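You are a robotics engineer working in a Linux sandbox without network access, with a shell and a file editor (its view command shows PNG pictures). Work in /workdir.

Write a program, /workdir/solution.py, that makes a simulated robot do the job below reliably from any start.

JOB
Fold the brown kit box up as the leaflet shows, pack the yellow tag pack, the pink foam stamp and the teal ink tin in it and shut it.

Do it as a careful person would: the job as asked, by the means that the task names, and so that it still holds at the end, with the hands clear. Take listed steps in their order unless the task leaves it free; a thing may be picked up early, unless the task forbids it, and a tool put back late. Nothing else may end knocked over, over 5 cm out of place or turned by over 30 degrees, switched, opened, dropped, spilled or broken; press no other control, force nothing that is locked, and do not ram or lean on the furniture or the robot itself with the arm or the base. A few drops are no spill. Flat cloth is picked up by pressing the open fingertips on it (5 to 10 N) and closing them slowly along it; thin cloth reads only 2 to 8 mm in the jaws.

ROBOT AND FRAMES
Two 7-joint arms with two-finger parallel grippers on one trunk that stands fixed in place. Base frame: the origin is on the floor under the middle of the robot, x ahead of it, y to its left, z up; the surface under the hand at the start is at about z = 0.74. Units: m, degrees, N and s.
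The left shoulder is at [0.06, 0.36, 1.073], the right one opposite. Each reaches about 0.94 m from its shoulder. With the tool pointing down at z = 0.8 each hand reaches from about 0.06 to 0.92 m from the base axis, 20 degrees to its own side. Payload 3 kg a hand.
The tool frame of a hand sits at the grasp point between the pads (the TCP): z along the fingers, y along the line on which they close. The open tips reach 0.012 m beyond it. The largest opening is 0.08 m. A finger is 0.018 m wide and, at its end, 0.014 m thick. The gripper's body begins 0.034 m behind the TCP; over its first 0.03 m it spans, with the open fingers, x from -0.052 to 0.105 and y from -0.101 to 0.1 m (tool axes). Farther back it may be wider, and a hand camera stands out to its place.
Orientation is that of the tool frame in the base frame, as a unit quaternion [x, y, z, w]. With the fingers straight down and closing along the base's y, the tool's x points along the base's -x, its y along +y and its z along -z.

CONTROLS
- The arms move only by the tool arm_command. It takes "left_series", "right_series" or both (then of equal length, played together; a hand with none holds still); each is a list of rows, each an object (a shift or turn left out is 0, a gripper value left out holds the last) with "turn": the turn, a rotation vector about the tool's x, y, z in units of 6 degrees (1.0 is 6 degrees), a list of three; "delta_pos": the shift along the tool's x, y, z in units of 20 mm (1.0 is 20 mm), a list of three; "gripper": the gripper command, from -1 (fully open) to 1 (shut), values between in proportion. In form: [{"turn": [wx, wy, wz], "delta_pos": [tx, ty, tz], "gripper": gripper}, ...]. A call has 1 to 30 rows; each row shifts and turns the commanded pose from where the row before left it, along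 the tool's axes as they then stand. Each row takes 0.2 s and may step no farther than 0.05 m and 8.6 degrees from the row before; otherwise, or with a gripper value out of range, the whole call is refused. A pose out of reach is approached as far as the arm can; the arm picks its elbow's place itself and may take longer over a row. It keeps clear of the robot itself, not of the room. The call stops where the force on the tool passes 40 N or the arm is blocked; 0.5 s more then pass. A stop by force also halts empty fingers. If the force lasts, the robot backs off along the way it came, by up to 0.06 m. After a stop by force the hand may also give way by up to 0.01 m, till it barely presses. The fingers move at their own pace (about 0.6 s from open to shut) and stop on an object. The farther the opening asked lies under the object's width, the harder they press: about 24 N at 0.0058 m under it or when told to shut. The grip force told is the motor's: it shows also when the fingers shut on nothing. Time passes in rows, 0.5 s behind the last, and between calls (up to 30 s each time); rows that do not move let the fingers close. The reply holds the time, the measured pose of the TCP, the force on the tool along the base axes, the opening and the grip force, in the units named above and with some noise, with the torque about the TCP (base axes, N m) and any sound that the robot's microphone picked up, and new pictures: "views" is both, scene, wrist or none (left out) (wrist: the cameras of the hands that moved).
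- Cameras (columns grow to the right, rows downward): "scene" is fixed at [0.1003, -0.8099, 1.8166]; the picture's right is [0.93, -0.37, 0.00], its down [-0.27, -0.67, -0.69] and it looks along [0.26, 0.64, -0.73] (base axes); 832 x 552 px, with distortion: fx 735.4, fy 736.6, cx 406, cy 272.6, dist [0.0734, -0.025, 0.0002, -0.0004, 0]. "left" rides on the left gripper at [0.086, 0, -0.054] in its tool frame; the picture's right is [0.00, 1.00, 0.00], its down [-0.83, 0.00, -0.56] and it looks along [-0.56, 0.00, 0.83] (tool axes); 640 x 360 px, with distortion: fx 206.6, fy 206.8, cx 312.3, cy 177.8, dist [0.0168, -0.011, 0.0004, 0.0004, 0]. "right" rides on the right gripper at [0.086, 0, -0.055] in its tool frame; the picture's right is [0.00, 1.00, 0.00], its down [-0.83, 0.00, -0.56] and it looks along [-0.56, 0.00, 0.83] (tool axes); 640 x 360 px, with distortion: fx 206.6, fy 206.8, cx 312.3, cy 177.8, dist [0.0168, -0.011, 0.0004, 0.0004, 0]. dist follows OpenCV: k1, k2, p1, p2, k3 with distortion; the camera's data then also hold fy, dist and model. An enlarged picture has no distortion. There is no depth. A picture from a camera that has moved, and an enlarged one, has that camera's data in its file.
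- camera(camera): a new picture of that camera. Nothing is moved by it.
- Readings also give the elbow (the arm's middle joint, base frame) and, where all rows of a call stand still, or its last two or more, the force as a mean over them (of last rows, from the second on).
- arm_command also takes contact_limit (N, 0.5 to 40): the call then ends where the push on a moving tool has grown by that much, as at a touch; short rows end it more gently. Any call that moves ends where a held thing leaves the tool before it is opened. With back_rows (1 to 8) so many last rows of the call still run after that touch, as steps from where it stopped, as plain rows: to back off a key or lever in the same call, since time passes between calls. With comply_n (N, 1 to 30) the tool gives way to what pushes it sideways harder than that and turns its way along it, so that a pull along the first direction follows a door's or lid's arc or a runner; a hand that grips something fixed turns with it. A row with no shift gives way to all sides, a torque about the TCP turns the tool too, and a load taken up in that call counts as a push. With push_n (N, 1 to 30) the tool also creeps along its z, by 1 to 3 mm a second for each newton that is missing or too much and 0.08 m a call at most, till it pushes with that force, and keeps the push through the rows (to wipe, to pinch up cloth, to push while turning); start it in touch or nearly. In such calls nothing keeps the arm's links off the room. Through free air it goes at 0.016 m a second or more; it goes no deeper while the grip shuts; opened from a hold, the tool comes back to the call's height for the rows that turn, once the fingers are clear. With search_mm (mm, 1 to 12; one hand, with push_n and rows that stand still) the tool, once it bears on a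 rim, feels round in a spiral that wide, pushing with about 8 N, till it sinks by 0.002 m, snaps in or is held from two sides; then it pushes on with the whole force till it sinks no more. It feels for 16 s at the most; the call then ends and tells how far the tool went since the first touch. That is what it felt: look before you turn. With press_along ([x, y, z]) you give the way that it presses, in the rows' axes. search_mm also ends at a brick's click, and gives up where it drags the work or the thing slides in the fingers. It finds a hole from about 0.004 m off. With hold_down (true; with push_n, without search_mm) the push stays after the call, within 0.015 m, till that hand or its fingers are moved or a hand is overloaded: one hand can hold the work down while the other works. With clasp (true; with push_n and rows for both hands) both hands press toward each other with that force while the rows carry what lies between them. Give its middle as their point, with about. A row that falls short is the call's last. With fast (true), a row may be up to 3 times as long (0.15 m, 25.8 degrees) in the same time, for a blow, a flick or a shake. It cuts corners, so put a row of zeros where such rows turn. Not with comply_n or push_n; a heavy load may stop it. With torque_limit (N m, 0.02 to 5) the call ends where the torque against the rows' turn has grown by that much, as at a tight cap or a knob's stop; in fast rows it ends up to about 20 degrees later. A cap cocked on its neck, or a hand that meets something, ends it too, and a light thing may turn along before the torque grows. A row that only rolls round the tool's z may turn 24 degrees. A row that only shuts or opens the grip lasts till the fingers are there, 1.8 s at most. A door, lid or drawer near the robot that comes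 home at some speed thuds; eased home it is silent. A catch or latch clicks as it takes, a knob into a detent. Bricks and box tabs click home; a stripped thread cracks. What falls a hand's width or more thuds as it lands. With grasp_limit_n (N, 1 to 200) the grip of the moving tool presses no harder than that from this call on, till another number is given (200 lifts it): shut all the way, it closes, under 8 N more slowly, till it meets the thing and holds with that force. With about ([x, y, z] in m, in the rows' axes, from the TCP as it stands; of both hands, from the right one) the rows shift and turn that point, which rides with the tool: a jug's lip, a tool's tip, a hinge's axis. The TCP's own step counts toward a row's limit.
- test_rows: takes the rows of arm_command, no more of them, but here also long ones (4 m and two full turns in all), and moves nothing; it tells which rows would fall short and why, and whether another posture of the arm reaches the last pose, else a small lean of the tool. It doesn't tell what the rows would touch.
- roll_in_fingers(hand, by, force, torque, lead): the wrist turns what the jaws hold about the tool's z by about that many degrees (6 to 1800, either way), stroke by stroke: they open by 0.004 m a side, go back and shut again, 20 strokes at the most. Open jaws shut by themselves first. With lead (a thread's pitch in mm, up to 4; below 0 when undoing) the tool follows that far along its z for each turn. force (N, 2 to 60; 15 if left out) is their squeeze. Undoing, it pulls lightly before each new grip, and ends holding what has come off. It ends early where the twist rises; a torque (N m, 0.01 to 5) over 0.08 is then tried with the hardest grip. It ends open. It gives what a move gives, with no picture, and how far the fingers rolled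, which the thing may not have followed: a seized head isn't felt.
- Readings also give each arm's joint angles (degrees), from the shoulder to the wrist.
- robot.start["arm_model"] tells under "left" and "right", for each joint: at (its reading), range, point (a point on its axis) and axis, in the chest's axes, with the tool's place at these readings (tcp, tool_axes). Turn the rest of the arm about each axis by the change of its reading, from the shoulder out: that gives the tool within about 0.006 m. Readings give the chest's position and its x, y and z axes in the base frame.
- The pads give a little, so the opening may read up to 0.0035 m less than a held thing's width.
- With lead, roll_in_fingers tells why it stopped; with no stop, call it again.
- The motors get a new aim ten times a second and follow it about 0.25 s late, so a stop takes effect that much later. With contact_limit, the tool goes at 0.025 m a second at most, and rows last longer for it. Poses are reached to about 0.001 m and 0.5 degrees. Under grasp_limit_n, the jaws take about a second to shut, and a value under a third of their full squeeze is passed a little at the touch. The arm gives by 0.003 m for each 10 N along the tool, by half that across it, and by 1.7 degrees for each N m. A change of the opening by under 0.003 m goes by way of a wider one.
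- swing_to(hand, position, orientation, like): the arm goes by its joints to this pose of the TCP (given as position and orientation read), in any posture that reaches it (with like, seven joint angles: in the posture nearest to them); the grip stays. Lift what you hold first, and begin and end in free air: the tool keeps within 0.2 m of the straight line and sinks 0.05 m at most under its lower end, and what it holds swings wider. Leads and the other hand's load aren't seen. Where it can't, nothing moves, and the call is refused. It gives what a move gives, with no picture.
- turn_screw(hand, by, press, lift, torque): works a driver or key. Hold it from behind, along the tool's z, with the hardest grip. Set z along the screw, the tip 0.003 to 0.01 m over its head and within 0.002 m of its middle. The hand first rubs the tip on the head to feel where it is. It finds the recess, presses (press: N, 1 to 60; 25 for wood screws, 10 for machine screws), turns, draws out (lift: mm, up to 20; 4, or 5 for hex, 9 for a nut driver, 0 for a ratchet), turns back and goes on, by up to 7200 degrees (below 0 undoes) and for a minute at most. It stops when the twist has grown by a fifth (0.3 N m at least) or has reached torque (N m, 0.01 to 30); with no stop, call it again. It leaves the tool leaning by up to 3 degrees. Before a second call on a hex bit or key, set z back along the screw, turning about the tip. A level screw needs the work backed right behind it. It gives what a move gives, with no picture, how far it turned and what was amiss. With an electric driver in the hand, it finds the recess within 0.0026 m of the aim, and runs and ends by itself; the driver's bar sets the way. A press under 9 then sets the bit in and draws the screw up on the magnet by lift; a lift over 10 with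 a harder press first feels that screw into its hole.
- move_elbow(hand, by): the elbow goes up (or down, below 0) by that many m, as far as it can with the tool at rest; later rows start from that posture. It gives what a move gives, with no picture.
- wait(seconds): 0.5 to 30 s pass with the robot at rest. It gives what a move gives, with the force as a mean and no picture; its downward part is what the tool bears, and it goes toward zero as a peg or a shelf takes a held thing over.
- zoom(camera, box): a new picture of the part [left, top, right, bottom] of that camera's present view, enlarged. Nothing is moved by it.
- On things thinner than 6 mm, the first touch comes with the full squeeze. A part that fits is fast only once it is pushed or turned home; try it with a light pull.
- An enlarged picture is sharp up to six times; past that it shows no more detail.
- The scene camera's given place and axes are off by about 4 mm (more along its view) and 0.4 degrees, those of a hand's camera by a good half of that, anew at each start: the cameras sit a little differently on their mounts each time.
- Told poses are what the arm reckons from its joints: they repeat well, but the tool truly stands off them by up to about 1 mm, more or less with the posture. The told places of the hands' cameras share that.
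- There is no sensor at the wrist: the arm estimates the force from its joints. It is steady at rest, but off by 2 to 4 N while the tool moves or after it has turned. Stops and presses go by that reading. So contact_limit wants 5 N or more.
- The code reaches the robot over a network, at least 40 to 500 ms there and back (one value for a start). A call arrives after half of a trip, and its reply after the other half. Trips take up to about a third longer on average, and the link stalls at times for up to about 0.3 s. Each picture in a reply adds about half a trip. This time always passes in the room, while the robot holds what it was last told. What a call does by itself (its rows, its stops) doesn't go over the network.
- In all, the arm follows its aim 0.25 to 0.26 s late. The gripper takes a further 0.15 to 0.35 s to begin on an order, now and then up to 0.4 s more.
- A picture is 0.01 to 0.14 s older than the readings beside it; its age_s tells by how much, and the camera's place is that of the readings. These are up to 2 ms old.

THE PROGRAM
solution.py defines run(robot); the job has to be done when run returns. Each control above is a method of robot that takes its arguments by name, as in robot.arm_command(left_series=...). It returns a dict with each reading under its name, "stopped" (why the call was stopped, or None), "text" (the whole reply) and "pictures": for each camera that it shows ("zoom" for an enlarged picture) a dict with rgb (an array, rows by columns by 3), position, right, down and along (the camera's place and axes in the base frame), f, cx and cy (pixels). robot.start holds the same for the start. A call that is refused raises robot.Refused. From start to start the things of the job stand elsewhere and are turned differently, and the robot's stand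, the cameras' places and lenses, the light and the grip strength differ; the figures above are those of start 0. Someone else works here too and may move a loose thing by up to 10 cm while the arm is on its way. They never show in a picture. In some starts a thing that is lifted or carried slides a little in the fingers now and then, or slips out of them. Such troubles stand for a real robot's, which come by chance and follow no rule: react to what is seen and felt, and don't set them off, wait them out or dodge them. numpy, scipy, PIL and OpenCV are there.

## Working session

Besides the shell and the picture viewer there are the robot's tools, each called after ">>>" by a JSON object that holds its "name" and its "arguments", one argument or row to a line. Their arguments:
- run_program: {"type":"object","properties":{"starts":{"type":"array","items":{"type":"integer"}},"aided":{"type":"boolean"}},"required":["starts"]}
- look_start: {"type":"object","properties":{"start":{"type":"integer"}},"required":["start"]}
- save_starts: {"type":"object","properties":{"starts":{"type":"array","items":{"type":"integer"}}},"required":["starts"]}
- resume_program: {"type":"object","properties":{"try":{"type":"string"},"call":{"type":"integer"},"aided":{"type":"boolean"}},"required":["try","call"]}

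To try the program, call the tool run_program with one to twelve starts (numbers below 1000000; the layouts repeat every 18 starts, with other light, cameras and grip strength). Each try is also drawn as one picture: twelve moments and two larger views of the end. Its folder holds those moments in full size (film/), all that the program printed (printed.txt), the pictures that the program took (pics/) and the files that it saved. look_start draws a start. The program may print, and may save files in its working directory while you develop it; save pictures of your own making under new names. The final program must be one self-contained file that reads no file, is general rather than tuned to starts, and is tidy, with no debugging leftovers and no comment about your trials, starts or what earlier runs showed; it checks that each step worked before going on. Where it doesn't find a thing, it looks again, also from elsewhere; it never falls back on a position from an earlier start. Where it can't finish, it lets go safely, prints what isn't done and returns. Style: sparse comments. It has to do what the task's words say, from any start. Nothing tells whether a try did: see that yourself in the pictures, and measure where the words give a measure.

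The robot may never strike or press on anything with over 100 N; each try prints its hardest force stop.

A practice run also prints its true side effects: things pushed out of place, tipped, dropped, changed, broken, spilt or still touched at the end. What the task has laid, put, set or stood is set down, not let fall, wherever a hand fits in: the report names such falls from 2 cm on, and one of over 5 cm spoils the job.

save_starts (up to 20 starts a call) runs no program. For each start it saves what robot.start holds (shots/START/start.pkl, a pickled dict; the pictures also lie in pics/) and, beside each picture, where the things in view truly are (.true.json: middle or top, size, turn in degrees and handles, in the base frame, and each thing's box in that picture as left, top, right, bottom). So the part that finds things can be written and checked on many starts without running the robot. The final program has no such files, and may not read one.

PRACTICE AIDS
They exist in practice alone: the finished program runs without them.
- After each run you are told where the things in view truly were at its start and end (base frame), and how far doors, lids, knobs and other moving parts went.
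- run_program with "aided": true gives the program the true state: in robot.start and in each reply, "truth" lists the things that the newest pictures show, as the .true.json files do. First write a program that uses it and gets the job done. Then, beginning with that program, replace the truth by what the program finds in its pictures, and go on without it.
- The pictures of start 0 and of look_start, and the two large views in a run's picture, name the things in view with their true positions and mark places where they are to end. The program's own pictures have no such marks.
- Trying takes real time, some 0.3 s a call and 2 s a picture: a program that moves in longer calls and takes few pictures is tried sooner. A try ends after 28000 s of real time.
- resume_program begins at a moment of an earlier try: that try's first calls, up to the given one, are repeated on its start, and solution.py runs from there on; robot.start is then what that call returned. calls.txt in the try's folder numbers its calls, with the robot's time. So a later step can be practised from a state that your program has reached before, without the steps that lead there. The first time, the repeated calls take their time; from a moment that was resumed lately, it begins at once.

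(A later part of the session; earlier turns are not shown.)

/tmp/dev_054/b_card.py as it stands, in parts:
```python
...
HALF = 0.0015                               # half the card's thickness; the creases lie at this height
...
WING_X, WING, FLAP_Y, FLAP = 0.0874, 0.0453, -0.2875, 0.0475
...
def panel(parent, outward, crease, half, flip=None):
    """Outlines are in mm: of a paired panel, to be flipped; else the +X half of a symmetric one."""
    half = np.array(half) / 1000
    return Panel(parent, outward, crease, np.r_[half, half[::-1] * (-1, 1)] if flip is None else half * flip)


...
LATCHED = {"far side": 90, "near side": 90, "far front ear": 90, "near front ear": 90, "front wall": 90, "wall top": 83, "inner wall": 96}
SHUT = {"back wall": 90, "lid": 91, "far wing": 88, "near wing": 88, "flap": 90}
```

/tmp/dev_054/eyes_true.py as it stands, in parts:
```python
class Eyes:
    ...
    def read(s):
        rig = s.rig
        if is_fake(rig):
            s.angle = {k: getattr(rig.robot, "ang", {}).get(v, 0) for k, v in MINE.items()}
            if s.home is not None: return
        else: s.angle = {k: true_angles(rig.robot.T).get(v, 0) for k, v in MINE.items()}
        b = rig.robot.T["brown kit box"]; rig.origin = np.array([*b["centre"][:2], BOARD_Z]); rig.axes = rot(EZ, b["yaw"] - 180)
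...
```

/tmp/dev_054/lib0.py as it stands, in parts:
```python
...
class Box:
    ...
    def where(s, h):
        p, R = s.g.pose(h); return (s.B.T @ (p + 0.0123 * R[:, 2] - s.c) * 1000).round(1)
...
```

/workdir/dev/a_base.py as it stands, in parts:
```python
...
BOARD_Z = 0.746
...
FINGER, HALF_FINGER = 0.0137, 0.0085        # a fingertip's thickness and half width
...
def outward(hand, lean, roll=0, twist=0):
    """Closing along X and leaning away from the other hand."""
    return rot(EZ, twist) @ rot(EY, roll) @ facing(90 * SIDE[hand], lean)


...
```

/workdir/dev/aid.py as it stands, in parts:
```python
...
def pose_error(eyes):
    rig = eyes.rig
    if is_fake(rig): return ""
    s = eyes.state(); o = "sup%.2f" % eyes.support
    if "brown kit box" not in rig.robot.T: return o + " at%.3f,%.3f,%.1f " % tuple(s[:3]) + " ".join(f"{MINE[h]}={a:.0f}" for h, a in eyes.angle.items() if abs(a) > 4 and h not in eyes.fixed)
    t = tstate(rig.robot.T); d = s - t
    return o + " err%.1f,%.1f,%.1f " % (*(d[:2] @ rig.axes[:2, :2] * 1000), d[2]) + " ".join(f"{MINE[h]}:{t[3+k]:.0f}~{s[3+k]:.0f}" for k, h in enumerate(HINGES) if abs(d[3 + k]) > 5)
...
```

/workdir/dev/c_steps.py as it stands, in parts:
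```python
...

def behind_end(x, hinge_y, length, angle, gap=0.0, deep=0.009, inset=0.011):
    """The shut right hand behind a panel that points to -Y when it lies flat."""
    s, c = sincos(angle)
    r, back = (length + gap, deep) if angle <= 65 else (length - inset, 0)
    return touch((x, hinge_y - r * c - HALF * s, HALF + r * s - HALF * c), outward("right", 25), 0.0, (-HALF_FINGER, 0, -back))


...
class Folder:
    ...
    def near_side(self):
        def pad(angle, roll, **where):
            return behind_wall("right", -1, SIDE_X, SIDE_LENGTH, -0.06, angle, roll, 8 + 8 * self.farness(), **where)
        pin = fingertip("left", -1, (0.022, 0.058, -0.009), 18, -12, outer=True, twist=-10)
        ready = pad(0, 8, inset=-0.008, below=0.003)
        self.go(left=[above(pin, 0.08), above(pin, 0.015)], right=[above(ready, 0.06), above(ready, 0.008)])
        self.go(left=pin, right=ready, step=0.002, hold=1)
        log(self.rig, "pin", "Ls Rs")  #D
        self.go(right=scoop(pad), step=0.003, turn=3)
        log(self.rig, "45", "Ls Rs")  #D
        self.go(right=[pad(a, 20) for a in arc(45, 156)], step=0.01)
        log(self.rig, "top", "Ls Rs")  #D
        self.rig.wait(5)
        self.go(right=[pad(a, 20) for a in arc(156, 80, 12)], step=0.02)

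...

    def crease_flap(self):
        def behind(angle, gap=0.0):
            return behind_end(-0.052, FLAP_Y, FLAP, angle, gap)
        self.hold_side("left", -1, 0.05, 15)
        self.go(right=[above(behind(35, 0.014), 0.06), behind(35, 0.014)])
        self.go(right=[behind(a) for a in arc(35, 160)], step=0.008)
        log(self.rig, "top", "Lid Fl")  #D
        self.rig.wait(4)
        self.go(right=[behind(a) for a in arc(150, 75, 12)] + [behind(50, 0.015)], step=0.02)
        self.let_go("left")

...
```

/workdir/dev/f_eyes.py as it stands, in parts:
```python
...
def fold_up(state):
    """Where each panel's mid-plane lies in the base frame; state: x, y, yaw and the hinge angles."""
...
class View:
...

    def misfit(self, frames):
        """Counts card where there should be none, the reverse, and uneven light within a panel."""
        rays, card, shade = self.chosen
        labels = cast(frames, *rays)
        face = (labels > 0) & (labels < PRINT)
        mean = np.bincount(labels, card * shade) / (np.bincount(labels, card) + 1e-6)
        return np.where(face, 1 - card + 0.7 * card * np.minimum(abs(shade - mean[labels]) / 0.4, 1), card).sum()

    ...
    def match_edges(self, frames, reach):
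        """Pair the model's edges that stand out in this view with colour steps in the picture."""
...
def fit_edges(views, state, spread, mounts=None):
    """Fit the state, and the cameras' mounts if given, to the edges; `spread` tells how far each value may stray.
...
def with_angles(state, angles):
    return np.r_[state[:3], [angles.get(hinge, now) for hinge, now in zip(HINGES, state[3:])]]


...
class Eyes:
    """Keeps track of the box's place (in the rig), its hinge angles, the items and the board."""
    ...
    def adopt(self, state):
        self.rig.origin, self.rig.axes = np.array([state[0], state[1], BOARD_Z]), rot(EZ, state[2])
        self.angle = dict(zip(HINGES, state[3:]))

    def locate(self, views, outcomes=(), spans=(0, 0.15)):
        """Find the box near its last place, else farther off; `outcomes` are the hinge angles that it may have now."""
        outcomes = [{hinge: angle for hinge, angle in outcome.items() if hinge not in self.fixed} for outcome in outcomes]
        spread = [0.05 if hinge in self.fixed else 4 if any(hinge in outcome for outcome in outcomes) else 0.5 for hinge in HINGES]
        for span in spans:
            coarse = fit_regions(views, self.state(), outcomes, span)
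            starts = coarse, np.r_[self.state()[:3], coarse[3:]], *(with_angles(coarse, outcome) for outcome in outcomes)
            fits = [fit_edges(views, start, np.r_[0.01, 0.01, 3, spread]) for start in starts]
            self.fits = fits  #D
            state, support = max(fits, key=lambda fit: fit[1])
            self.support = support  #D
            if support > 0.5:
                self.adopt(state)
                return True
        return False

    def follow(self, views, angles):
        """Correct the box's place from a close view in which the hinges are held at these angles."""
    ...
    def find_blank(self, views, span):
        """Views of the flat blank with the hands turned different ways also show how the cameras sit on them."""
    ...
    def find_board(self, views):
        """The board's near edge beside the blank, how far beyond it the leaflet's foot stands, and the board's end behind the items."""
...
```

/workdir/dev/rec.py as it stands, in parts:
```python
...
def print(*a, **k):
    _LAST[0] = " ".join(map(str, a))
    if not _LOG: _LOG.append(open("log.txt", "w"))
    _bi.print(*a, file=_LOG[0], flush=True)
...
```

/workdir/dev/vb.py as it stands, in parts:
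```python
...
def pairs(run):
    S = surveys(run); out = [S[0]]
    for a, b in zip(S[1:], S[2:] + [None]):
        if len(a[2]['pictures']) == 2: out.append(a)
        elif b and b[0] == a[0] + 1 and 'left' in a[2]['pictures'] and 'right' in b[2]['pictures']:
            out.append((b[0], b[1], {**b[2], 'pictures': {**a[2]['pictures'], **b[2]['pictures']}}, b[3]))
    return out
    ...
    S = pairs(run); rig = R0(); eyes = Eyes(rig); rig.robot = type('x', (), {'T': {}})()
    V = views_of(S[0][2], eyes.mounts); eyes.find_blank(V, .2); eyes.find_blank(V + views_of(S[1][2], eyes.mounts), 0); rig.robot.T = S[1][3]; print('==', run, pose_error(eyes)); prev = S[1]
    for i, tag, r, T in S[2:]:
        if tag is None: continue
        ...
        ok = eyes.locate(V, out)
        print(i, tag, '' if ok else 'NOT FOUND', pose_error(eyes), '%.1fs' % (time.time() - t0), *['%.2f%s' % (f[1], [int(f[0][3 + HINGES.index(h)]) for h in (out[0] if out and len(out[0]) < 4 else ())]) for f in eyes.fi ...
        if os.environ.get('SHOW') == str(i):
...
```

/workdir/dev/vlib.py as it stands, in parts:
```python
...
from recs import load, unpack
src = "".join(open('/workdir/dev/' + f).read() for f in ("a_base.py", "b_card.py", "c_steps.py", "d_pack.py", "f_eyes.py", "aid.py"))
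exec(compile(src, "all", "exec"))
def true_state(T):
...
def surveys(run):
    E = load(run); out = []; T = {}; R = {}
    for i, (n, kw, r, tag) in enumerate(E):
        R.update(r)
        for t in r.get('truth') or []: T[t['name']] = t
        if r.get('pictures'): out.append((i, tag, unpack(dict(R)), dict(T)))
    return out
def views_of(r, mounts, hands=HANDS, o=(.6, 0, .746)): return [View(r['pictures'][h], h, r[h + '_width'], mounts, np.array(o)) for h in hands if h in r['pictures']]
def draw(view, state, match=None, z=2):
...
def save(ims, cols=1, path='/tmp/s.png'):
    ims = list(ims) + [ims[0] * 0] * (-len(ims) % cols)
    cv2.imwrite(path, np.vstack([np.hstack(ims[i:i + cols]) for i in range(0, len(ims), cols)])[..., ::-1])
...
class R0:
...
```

View /tmp/s.png

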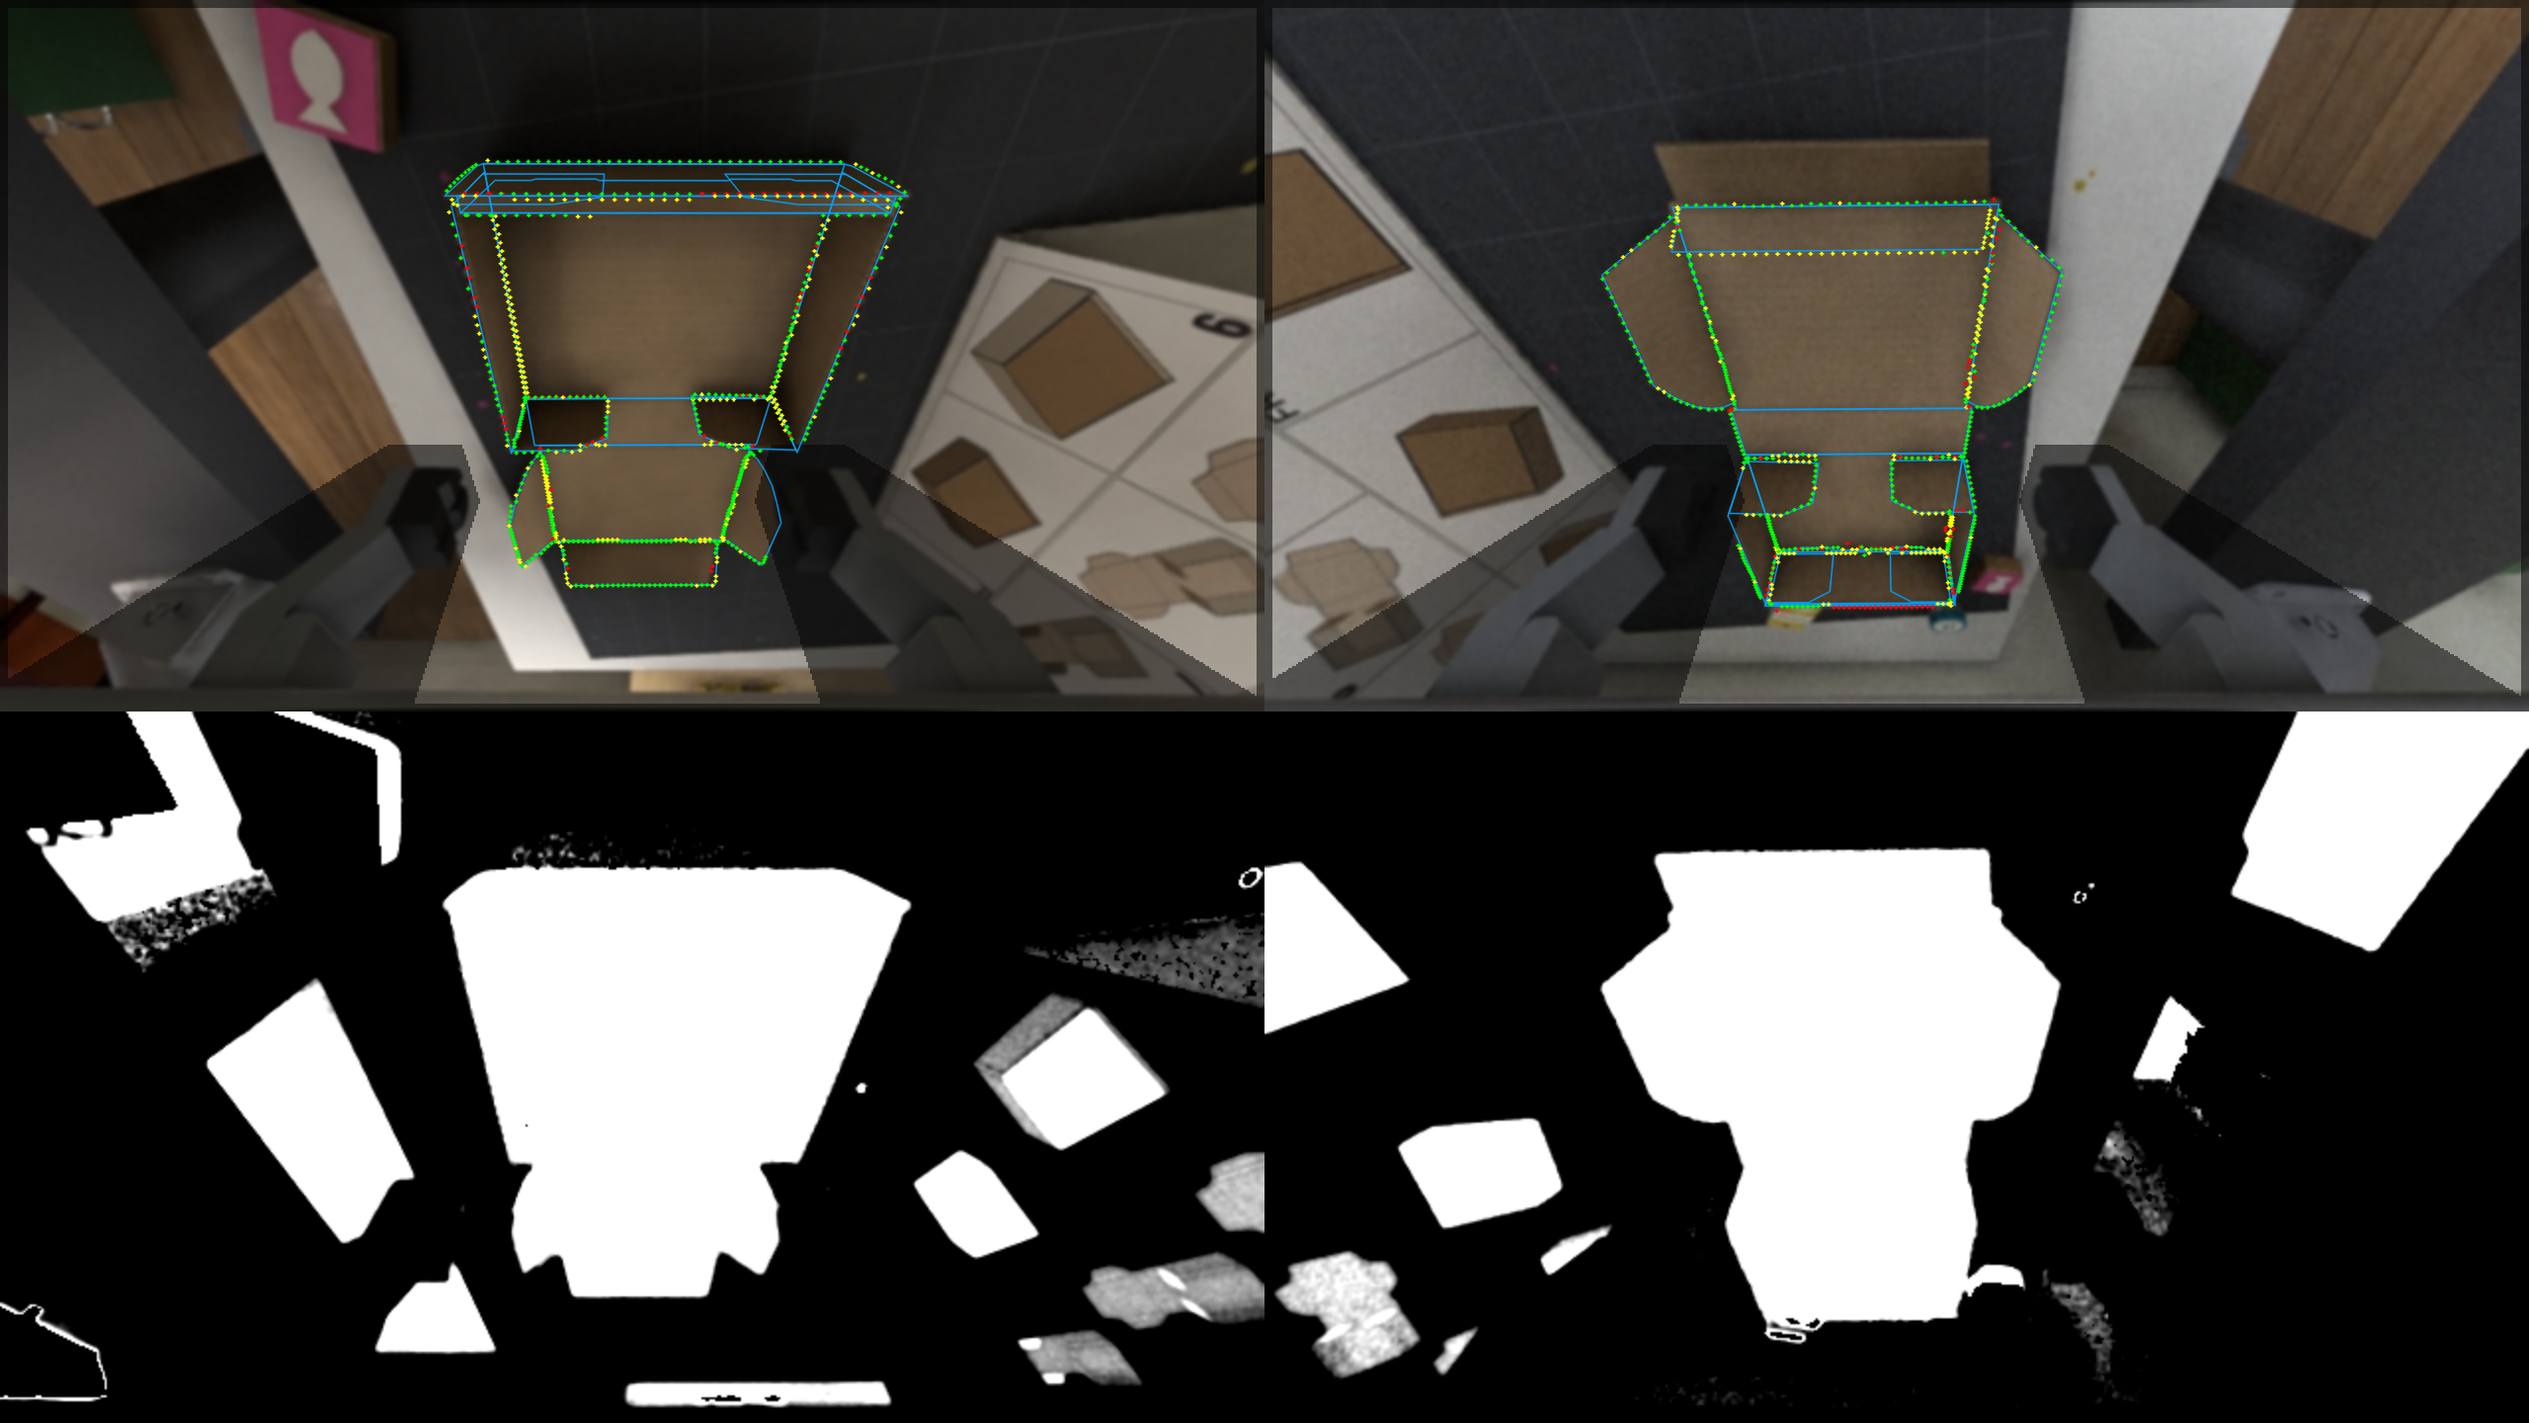

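```bash
cd /workdir/dev; export OMP_NUM_THREADS=1; python3 - <<'E'
s=open('f_eyes.py').read()
s=s.replace('''    def misfit(self, frames):
        """Counts card where there should be none, the reverse, and uneven light within a panel."""
        rays, card, shade = self.chosen
''','''    def backdrop(self):
        """Where the chosen pixels' rays meet the level of the board."""
        eye, rays = self.chosen[0]
        return eye + rays * (BOARD_Z - eye[2]) / np.minimum(rays[:, 2:], -1e-3)

    def misfit(self, frames, trust=1):
        """Counts card where there should be none (as far as the backdrop is trusted), the reverse, and uneven light within a panel."""
        rays, card, shade = self.chosen
''')
s=s.replace("/ 0.4, 1), card).sum()","/ 0.4, 1), card * trust).sum()")
s=s.replace("""            starts = coarse, np.r_[self.state()[:3], coarse[3:]], *(with_angles(coarse, outcome) for outcome in outcomes)
            fits = [fit_edges(views, start, np.r_[0.01, 0.01, 3, spread]) for start in starts]
            self.fits = fits  #D
            state, support = max(fits, key=lambda fit: fit[1])
""","""            before = self.state()
            starts = coarse, np.r_[before[:3], coarse[3:]], *(with_angles(np.r_[coarse[:3], before[3:]], outcome) for outcome in [{}, *outcomes])
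            fits = [fit_edges(views, start, np.r_[0.01, 0.01, 3, spread]) for start in np.unique(starts, axis=0)]
            self.fits = [(*fit, self.misfit(views, fit[0])) for fit in fits]  #D
            state, support = max(fits, key=lambda fit: fit[1] - self.misfit(views, fit[0]) / 1000)
""")
s=s.replace('''    def locate(self, views, outcomes=(), spans=(0, 0.15)):''','''    def misfit(self, views, state):
        """Beyond the board there may be other brown things."""
        frames, (edge, axes) = fold_up(state), self.board
        across = [(view.backdrop() - edge) @ axes[:, 0] for view in views]
        return np.mean([view.misfit(frames, np.where((x > 0) & (x < self.leaflet), 1, 0.05)) for view, x in zip(views, across)])

    def locate(self, views, outcomes=(), spans=(0, 0.15)):''')
open('f_eyes.py','w').write(s)
s=open('vb.py').read()
s=s.replace("'%.2f%s' % (f[1], [","'%.2f-%.0f%s' % (f[1], f[2], [").replace("prev = S[1]\n","prev = S[1]; eyes.find_board(V + views_of(S[1][2], eyes.mounts))\n")
open('vb.py','w').write(s)
s=open('c_steps.py').read()
s=s.replace("gap=0.0, deep=0.009, inset=0.011):","gap=0.0, deep=0.009, inset=0.011, lean=25):").replace("if angle <= 65 else (length - inset, 0)","if angle + lean <= 90 else (length - inset, 0)").replace("""HALF + r * s - HALF * c), outward("right", 25), 0.0, (-HALF_FINGER, 0, -back))""","""HALF + r * s - HALF * c), outward("right", lean), 0.0, (-HALF_FINGER, 0, -back))""")
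s=s.replace('''    def crease_flap(self):
        def behind(angle, gap=0.0):
            return behind_end(-0.052, FLAP_Y, FLAP, angle, gap)''','''    def crease_flap(self):
        """Upright fingers bend the flap over without lifting the lid."""
        def behind(angle, gap=0.0):
            return behind_end(-0.052, FLAP_Y, FLAP, angle, gap, lean=8)''')
open('c_steps.py','w').write(s)
E
(ONLY='flap|wing|near side' python3 vb.py 058_start10 057_start17 > /tmp/a.txt &  ONLY='near side' python3 vb.py 057_start9 057_start5 058_start9 > /tmp/b.txt; wait); cat /tmp/a.txt /tmp/b.txt | cut -c1-190; grep -B8 -m1 "== flap " ../runs/058_start10/log.txt | cut -c1-150;  grep -B5 -m1 "== near side " ../runs/058_start9/log.txt | cut -c1-150
```

```text
== 058_start10 sup0.86 err-0.8,1.3,0.1 
46 near side>  sup0.82 err-0.7,1.1,0.1  1.3s 0.81-552[85, -11, -13] 0.69-640[1, 1, 0] 0.82-552[85, -11, -13] 0.80-551[85, -11, -13]
157 far wing>  sup0.71 err-1.5,1.6,0.2  0.8s 0.71-512[53] 0.60-530[6] 0.71-512[54]
170 near wing>  sup0.73 err-1.4,1.5,0.1  0.9s 0.72-529[55] 0.65-529[0] 0.73-528[55]
189 flap>  sup0.74 err-1.4,1.3,0.1  0.8s 0.74-526[0] 0.71-527[0] 0.66-556[40]
193 flap>  sup0.65 err-1.1,1.5,0.2  1.0s 0.64-473[0] 0.65-473[0] 0.59-504[40]
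212 flap>  sup0.75 err-1.6,1.8,0.0  1.1s 0.75-520[39] 0.64-540[0] 0.73-520[39] 0.75-520[39]
224 flap crease>  sup0.76 err-0.6,2.1,-0.0  1.9s 0.09-2109[41] 0.76-597[41] 0.76-731[96]
== 057_start17 sup0.88 err0.0,0.4,-0.0 
39 near side>  sup0.80 err0.4,0.4,-0.1  1.7s 0.76-550[66, -7, -6] 0.79-551[-6, 2, 0] 0.77-550[68, -7, -6] 0.80-527[85, -12, -11]
51 near side>  sup0.75 err0.2,0.2,-0.1 Rfe:-26~-10 Rbe:-26~-13 1.8s 0.74-556[75, -29, -13] 0.73-557[74, -27, -12] 0.75-550[87, -10, -13] 0.74-548[87, -12, -13]
62 near side>  sup0.79 err0.1,0.5,-0.1  0.7s 0.74-559[88, -11, -12] 0.79-534[92, -27, -27]
74 near side>  sup0.80 err-0.1,0.3,0.1  0.8s 0.75-550[87, -11, -13] 0.80-518[92, -29, -29]
== 057_start9 sup0.89 err-0.7,0.9,-0.0 
75 near side>  sup0.82 err-0.7,1.3,-0.1  1.6s 0.73-644[42, 18, 7] 0.70-655[0, 0, 0] 0.71-645[42, 18, 6] 0.82-585[86, -11, -11]
87 near side>  sup0.79 err-0.7,1.0,0.1 Rbe:-23~-14 1.4s 0.68-656[58, -23, -13] 0.71-655[60, -23, -15] 0.79-597[87, -12, -13] 0.79-594[87, -19, -14]
99 near side>  sup0.82 err-0.7,0.9,0.2  1.1s 0.77-612[87, -15, -15] 0.82-594[91, -26, -26] 0.82-595[91, -26, -25]
111 near side>  sup0.84 err-0.7,1.2,0.2  1.1s 0.83-583[91, -27, -27] 0.73-610[87, -13, -14] 0.84-584[91, -27, -27]
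== 057_start5 sup0.87 err-0.6,0.1,-0.0 
40 near side>  sup0.81 err-0.4,0.5,0.0  1.4s 0.81-461[0, 0, 3] 0.78-462[0, 0, 3] 0.71-474[77, -9, -11]
51 near side>  sup0.81 err-0.6,0.1,-0.1  1.2s 0.80-522[86, -13, -13] 0.71-571[-3, 1, 0] 0.81-522[86, -13, -13]
== 058_start9 sup0.88 err-0.7,0.8,-0.0 
46 near side>  sup0.86 err-0.5,0.8,-0.1  1.5s 0.84-490[15, 0, 0] 0.86-491[12, 1, 1] 0.86-490[15, 0, 0] 0.66-494[84, -11, -10]
51 near side>  sup0.84 err-0.3,1.1,0.0  1.0s 0.84-534[15, 0, 0] 0.82-534[15, 0, 0] 0.61-555[87, -11, -11]
62 near side>  sup0.82 err-0.4,1.1,-0.1  1.3s 0.81-587[85, -11, -12] 0.67-678[14, 1, 1] 0.82-586[85, -11, -12]
160 pin l[-7,113,159]F[-2,0,3] r[52,-289,10]F[3,-3,27] Lid=-0 Lw=53 Rw=0 d[1,-1,2] 0 sw2,37
162 45 l[-84,-200,36]F[-14,3,2] r[53,-289,11]F[4,-1,26] Lid=-0 Lw=53 Rw=34 d[4,-1,2] -1 sw-1,37
163 top l[-45,-201,51]F[-8,0,5] r[53,-289,10]F[4,0,26] Lid=-0 Lw=53 Rw=96 d[5,-1,2] -1 sw0,37
170 == near wing sup0.73 err-1.3,1.5,0.1  t=333 Lbe=93 Rbe=90 Lw=53 Rw=55 d[2,-2,1] 0 sw2,36
173 pin l[-9,109,160]F[-3,1,1] r[52,-289,10]F[3,-2,25] Lid=-0 Lw=53 Rw=55 d[2,-2,2] 0 sw2,36
175 pinched 0.0027 l[-87,-200,7]F[-3,-1,2] r[51,-289,10]F[1,0,25] Lid=-0 Rw=89 Fl=1 d[1,-1,2] 0 sw10,36
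179 under l[-87,-200,30]F[-3,1,2] r[-53,-340,7]F[-1,1,-1] Lid=-1 Rw=82 Fl=1 d[0,-1,14] 0 sw10,46
180 lowered l[-86,-201,7]F[-5,5,20] r[-53,-337,5]F[0,1,0] Lid=0 Rw=93 Fl=0 d[0,-2,2] 0 sw12,46
193 == flap sup0.69 err-1.3,1.4,0.1  t=374 Lbe=93 Rbe=90 Lw=53 Rw=55 d[1,-2,1] -1 sw0,32
35 == far side sup0.87 err-0.7,0.8,-0.0  t=65 Ls=84 Lfe=-8 Lbe=-8 d[0,-1,2] 0 sw7,35
37 pin l[72,41,13]F[-4,0,14] r[-114,-50,4]F[-1,-1,-1] Ls=84 Rs=-0 d[0,-1,1] 0 sw19,29
38 45 l[74,42,13]F[2,0,13] r[-92,-50,44]F[-8,-4,-1] Ls=84 Rs=35 d[4,-1,2] 1 sw18,25
39 top l[74,41,13]F[3,0,13] r[-16,-51,36]F[-2,-1,0] Ls=84 Rs=15 d[8,-3,1] 3 sw18,27
elbow right 29 35 [-80.  35.  90.]
51 == near side sup0.83 err-0.4,1.0,-0.1  t=99 Ls=84 Rs=15 Lfe=-8 Lbe=-8 d[0,-1,1] -0 sw4,35
```

```bash
cd /workdir/dev; export OMP_NUM_THREADS=1; sed -i 's/(0.022, 0.058, -0.009), 18, -12/(0.022, 0.058, -0.012), 18, -12/' c_steps.py; cat > fb.py <<'E'
"""follow bench"""
from vb import *
ims = []
for run in sys.argv[1:]:
    S = pairs(run); rig = R0(); eyes = Eyes(rig); rig.robot = type('x', (), {'T': {}})()
    V = views_of(S[0][2], eyes.mounts); eyes.find_blank(V, .2); eyes.find_blank(V + views_of(S[1][2], eyes.mounts), 0); eyes.find_board(V + views_of(S[1][2], eyes.mounts)); eyes.fixed = LATCHED
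    for i, tag, r, T in surveys(run):
        if tag == 'ramp':
            last = [s for s in S if s[0] < i][-1]; eyes.adopt(true_state(last[3])); rig.robot.T = last[3]; eyes.locate(views_of(last[2], eyes.mounts, o=rig.origin), [{"back wall": 42, "lid": 11}]); e0 = pose_error(eyes)[:24]
            rig.robot.T = T; V = views_of(r, eyes.mounts, o=rig.origin); eyes.follow(V, {**SHUT, 'lid': 66}); print(run, i, e0, '|', pose_error(eyes)[:70])
            st = true_state(T); ims.append(draw(V[0], st, V[0].match_edges(fold_up(st), 3)))
if ims: save(ims[:4], 2)
E
python3 fb.py 058_start5 058_start17 058_start16 058_start9
```

```text
058_start5 321 sup0.82 err-1.6,1.5,-0.1 | sup0.40 err-2.4,-0.7,-1.5 Bw:88~42 Lid:65~11 Lw:88~53 Rw:88~55
058_start17 323 sup0.70 err0.1,0.5,-0.2  | sup0.40 err0.3,-0.1,-1.2 Bw:88~42 Lid:65~10 Lw:88~53 Rw:88~57
058_start16 373 sup0.74 err-0.9,0.6,-0.1 | sup0.81 err-0.5,1.5,-0.1 
058_start9 323 sup0.87 err-0.3,2.0,-0.1 | sup0.63 err-0.2,2.9,-0.0 Fl:92~87
```

View /tmp/s.png

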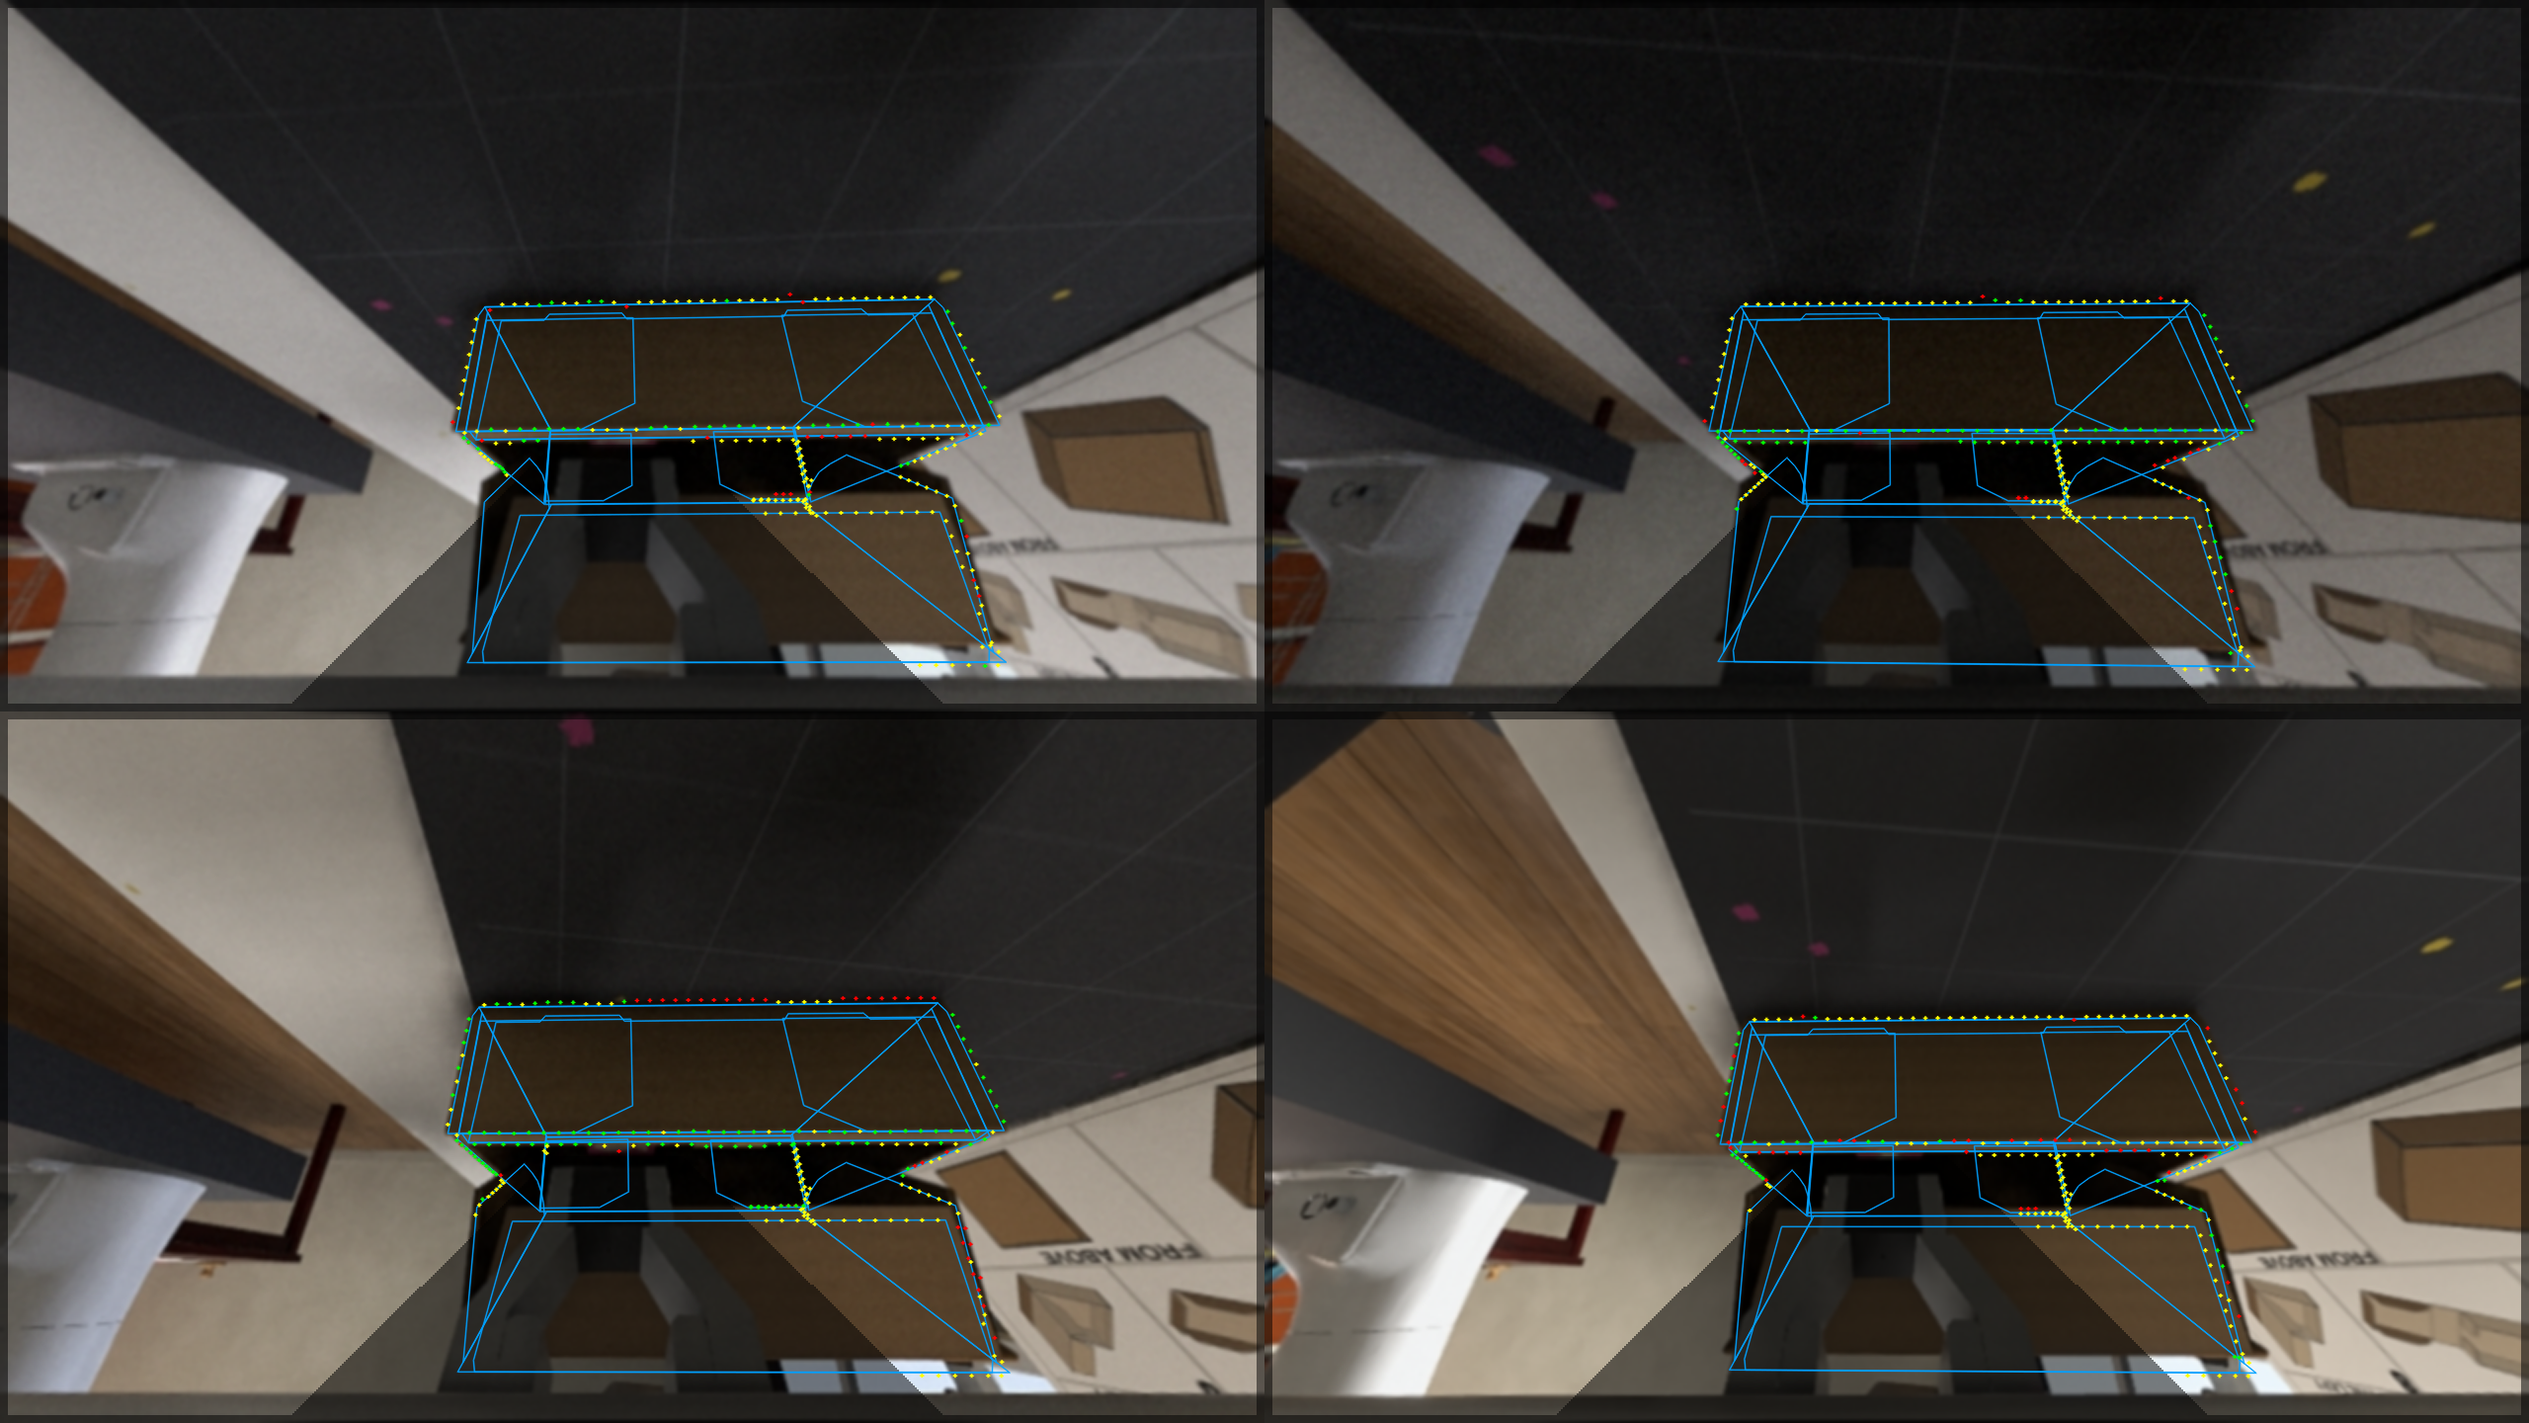

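```bash
cd /workdir/dev; export OMP_NUM_THREADS=1; python3 - <<'E'
s=open('f_eyes.py').read()
s=s.replace("""        if support > 0.5:
            self.adopt(state)

    def find_blank""","""        if support > 0.3:
            self.adopt(state)

    def find_blank""")
open('f_eyes.py','w').write(s)
E
(python3 fb.py 058_start5 058_start17 058_start3 055_start1 055_start2 > /tmp/a.txt & python3 fb.py 055_start13 054_start0 054_start7 054_start8 054_start14 > /tmp/b.txt; wait); cat /tmp/a.txt /tmp/b.txt; for r in 058_start5 058_start17 058_start9; do sed -n '/ up l/,$p' ../runs/$r/log.txt | cut -c1-150; done
```

```text
058_start5 321 sup0.82 err-1.6,1.5,-0.1 | sup0.40 err-1.8,2.2,-1.5 Fl:94~89
058_start17 323 sup0.70 err0.1,0.5,-0.2  | sup0.40 err0.5,0.9,0.4 
058_start3 306 sup0.83 err0.6,0.6,-0.2  | sup0.71 err1.1,1.3,0.1 
055_start1 313 sup0.74 err-1.2,0.7,-0.3 | sup0.77 err-0.2,1.4,-0.3 
055_start2 309 sup0.75 err-0.6,1.4,0.2  | sup0.45 err-1.8,3.7,-0.3 
055_start13 331 sup0.81 err-0.4,1.2,-0.0 | sup0.70 err-0.7,2.4,0.1 
054_start0 370 sup0.77 err-1.5,1.2,-0.1 | sup0.71 err-2.1,1.9,-0.8 Fl:93~87
054_start7 299 sup0.70 err-1.2,-0.7,0.1 | sup0.78 err-1.1,1.0,-0.2 Fl:93~86
054_start8 317 sup0.82 err-0.2,-0.3,-0. | sup0.78 err0.3,0.2,0.1 
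054_start14 301 sup0.86 err0.5,0.2,-0.4  | sup0.58 err1.1,0.8,0.3 
311 up l[-49,73,57]F[-7,3,20] r[71,-9,141]F[0,0,1] Bw=42 Lid=36 Lw=53 Rw=55 d[2,-1,1] 0 sw10,65
316 squeezed l[-91,-17,147]F[-13,5,1] r[44,-24,148]F[9,0,-2] Bw=88 Lid=29 Lw=109 Rw=105 d[0,0,2] 1 sw-14,68
317 58 l[-89,22,92]F[-8,3,1] r[42,18,105]F[5,1,1] Bw=88 Lid=57 Lw=108 Rw=112 d[-1,-2,1] 2 sw-16,53
318 rel l[-129,22,94]F[-4,4,1] r[59,11,121]F[-1,1,0] Bw=88 Lid=57 Lw=88 Rw=88 d[3,0,1] 2 sw-16,42
elbow right 43 37 [-34.  45.  58.]
321 followed sup0.41 err-2.5,-0.8,-1.5 Bw:88~41 Lid:65~13 Fl:94~99 Lw:88~55 Rw:88~55 l[-35,111,77]F[-3,3,-1] r[60,12,104]F[0,0,1] Bw=88 Lid=65 Lw=88 R
323 tuck l[-34,72,75]F[-3,1,0] r[60,12,104]F[-1,0,2] Lid=65 Lw=88 Rw=88 Fl=108 d[3,1,1] 2 sw11,33
324 77 l[-34,75,62]F[-4,2,-1] r[60,19,84]F[-2,-1,3] Lid=76 Lw=88 Rw=88 Fl=109 d[3,1,1] 2 sw13,33
326 home l[-34,135,103]F[-4,-1,0] r[60,22,59]F[0,0,2] Bw=88 Lid=92 Lw=88 Rw=88 Fl=93 d[3,1,1] 2 sw9,33
elbow right 22 37 [-92.  36.  91.]
332 == shut sup0.70 err-1.2,1.8,-0.1 Fl:93~74 t=586 Lbe=92 Rbe=90 Bw=88 Lid=92 Lw=88 Rw=88 Fl=93 d[1,-2,1] 0 sw2,36
The box is folded, packed and shut.
314 up l[-49,74,58]F[-4,2,22] r[69,-9,142]F[1,-2,4] Bw=42 Lid=37 Lw=53 Rw=57 d[0,0,1] 0 sw9,64
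319 squeezed l[-93,-17,147]F[-13,0,2] r[44,-24,150]F[12,-1,2] Bw=88 Lid=29 Lw=111 Rw=104 d[0,1,2] 0 sw-15,66
320 58 l[-90,22,94]F[-7,0,4] r[41,20,106]F[6,-2,2] Bw=88 Lid=58 Lw=110 Rw=114 d[-2,-1,1] 1 sw-16,52
321 rel l[-130,21,95]F[0,1,1] r[59,12,121]F[1,-1,0] Bw=88 Lid=58 Lw=88 Rw=88 d[0,0,1] 1 sw-17,41
323 followed sup0.41 err0.4,-0.1,-1.2 Bw:88~40 Lid:65~12 Lw:88~55 Rw:88~59 l[-35,112,78]F[1,1,0] r[59,12,105]F[0,-1,0] Bw=88 Lid=65 Lw=88 Rw=88 Fl=92 
325 tuck l[-35,72,75]F[1,2,0] r[58,13,105]F[0,-1,0] Lid=65 Lw=88 Rw=88 Fl=107 d[0,0,1] 1 sw10,38
326 77 l[-35,74,62]F[1,1,2] r[58,20,85]F[-1,-1,4] Lid=76 Lw=88 Rw=88 Fl=108 d[0,0,1] 1 sw11,38
328 home l[-35,135,102]F[0,0,3] r[59,23,59]F[1,-1,4] Bw=88 Lid=92 Lw=88 Rw=88 Fl=92 d[0,0,1] 1 sw8,37
333 == shut sup0.65 err0.7,0.2,0.2  t=603 Lbe=91 Rbe=92 Bw=88 Lid=92 Lw=88 Rw=88 Fl=92 d[-1,-1,1] 0 sw1,30
The box is folded, packed and shut.
313 up l[-49,74,56]F[-4,2,17] r[71,-10,141]F[0,0,0] Bw=42 Lid=36 Lw=51 Rw=55 d[1,-2,1] 0 sw8,66
318 squeezed l[-93,-17,147]F[-10,1,0] r[44,-25,148]F[11,0,1] Bw=88 Lid=29 Lw=110 Rw=105 d[0,-1,1] 1 sw-16,69
319 58 l[-90,22,93]F[-5,-1,-1] r[42,18,105]F[7,-2,2] Bw=88 Lid=57 Lw=109 Rw=112 d[0,-2,1] 2 sw-17,55
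320 rel l[-129,22,95]F[2,-1,-1] r[59,11,120]F[-1,-1,1] Bw=88 Lid=58 Lw=88 Rw=88 d[2,-1,1] 1 sw-17,45
elbow right 46 37 [-30.  47.  56.]
323 followed sup0.58 err-0.1,2.9,-0.0 Fl:92~87 l[-35,110,77]F[0,-2,0] r[58,8,104]F[-2,-1,1] Bw=88 Lid=65 Lw=88 Rw=88 Fl=92 d[0,-3,1] 1 sw10,33
325 tuck l[-35,72,74]F[0,1,0] r[59,12,105]F[-1,-3,0] Lid=65 Lw=88 Rw=88 Fl=104 d[1,-2,1] 1 sw10,33
326 77 l[-34,75,62]F[0,1,-1] r[59,20,85]F[0,-2,4] Lid=76 Lw=88 Rw=88 Fl=104 d[1,-2,1] 1 sw11,33
328 home l[-35,135,102]F[0,0,-2] r[59,22,59]F[-1,0,2] Bw=90 Lid=92 Lw=88 Rw=88 Fl=92 d[1,-1,1] 1 sw8,33
elbow right 18 36 [-81.  35.  83.]
334 == shut sup0.74 err-0.2,1.7,-0.1  t=654 Lbe=91 Rbe=92 Bw=90 Lid=92 Lw=88 Rw=88 Fl=92 d[0,-1,1] 0 sw1,35
The box is folded, packed and shut.
```

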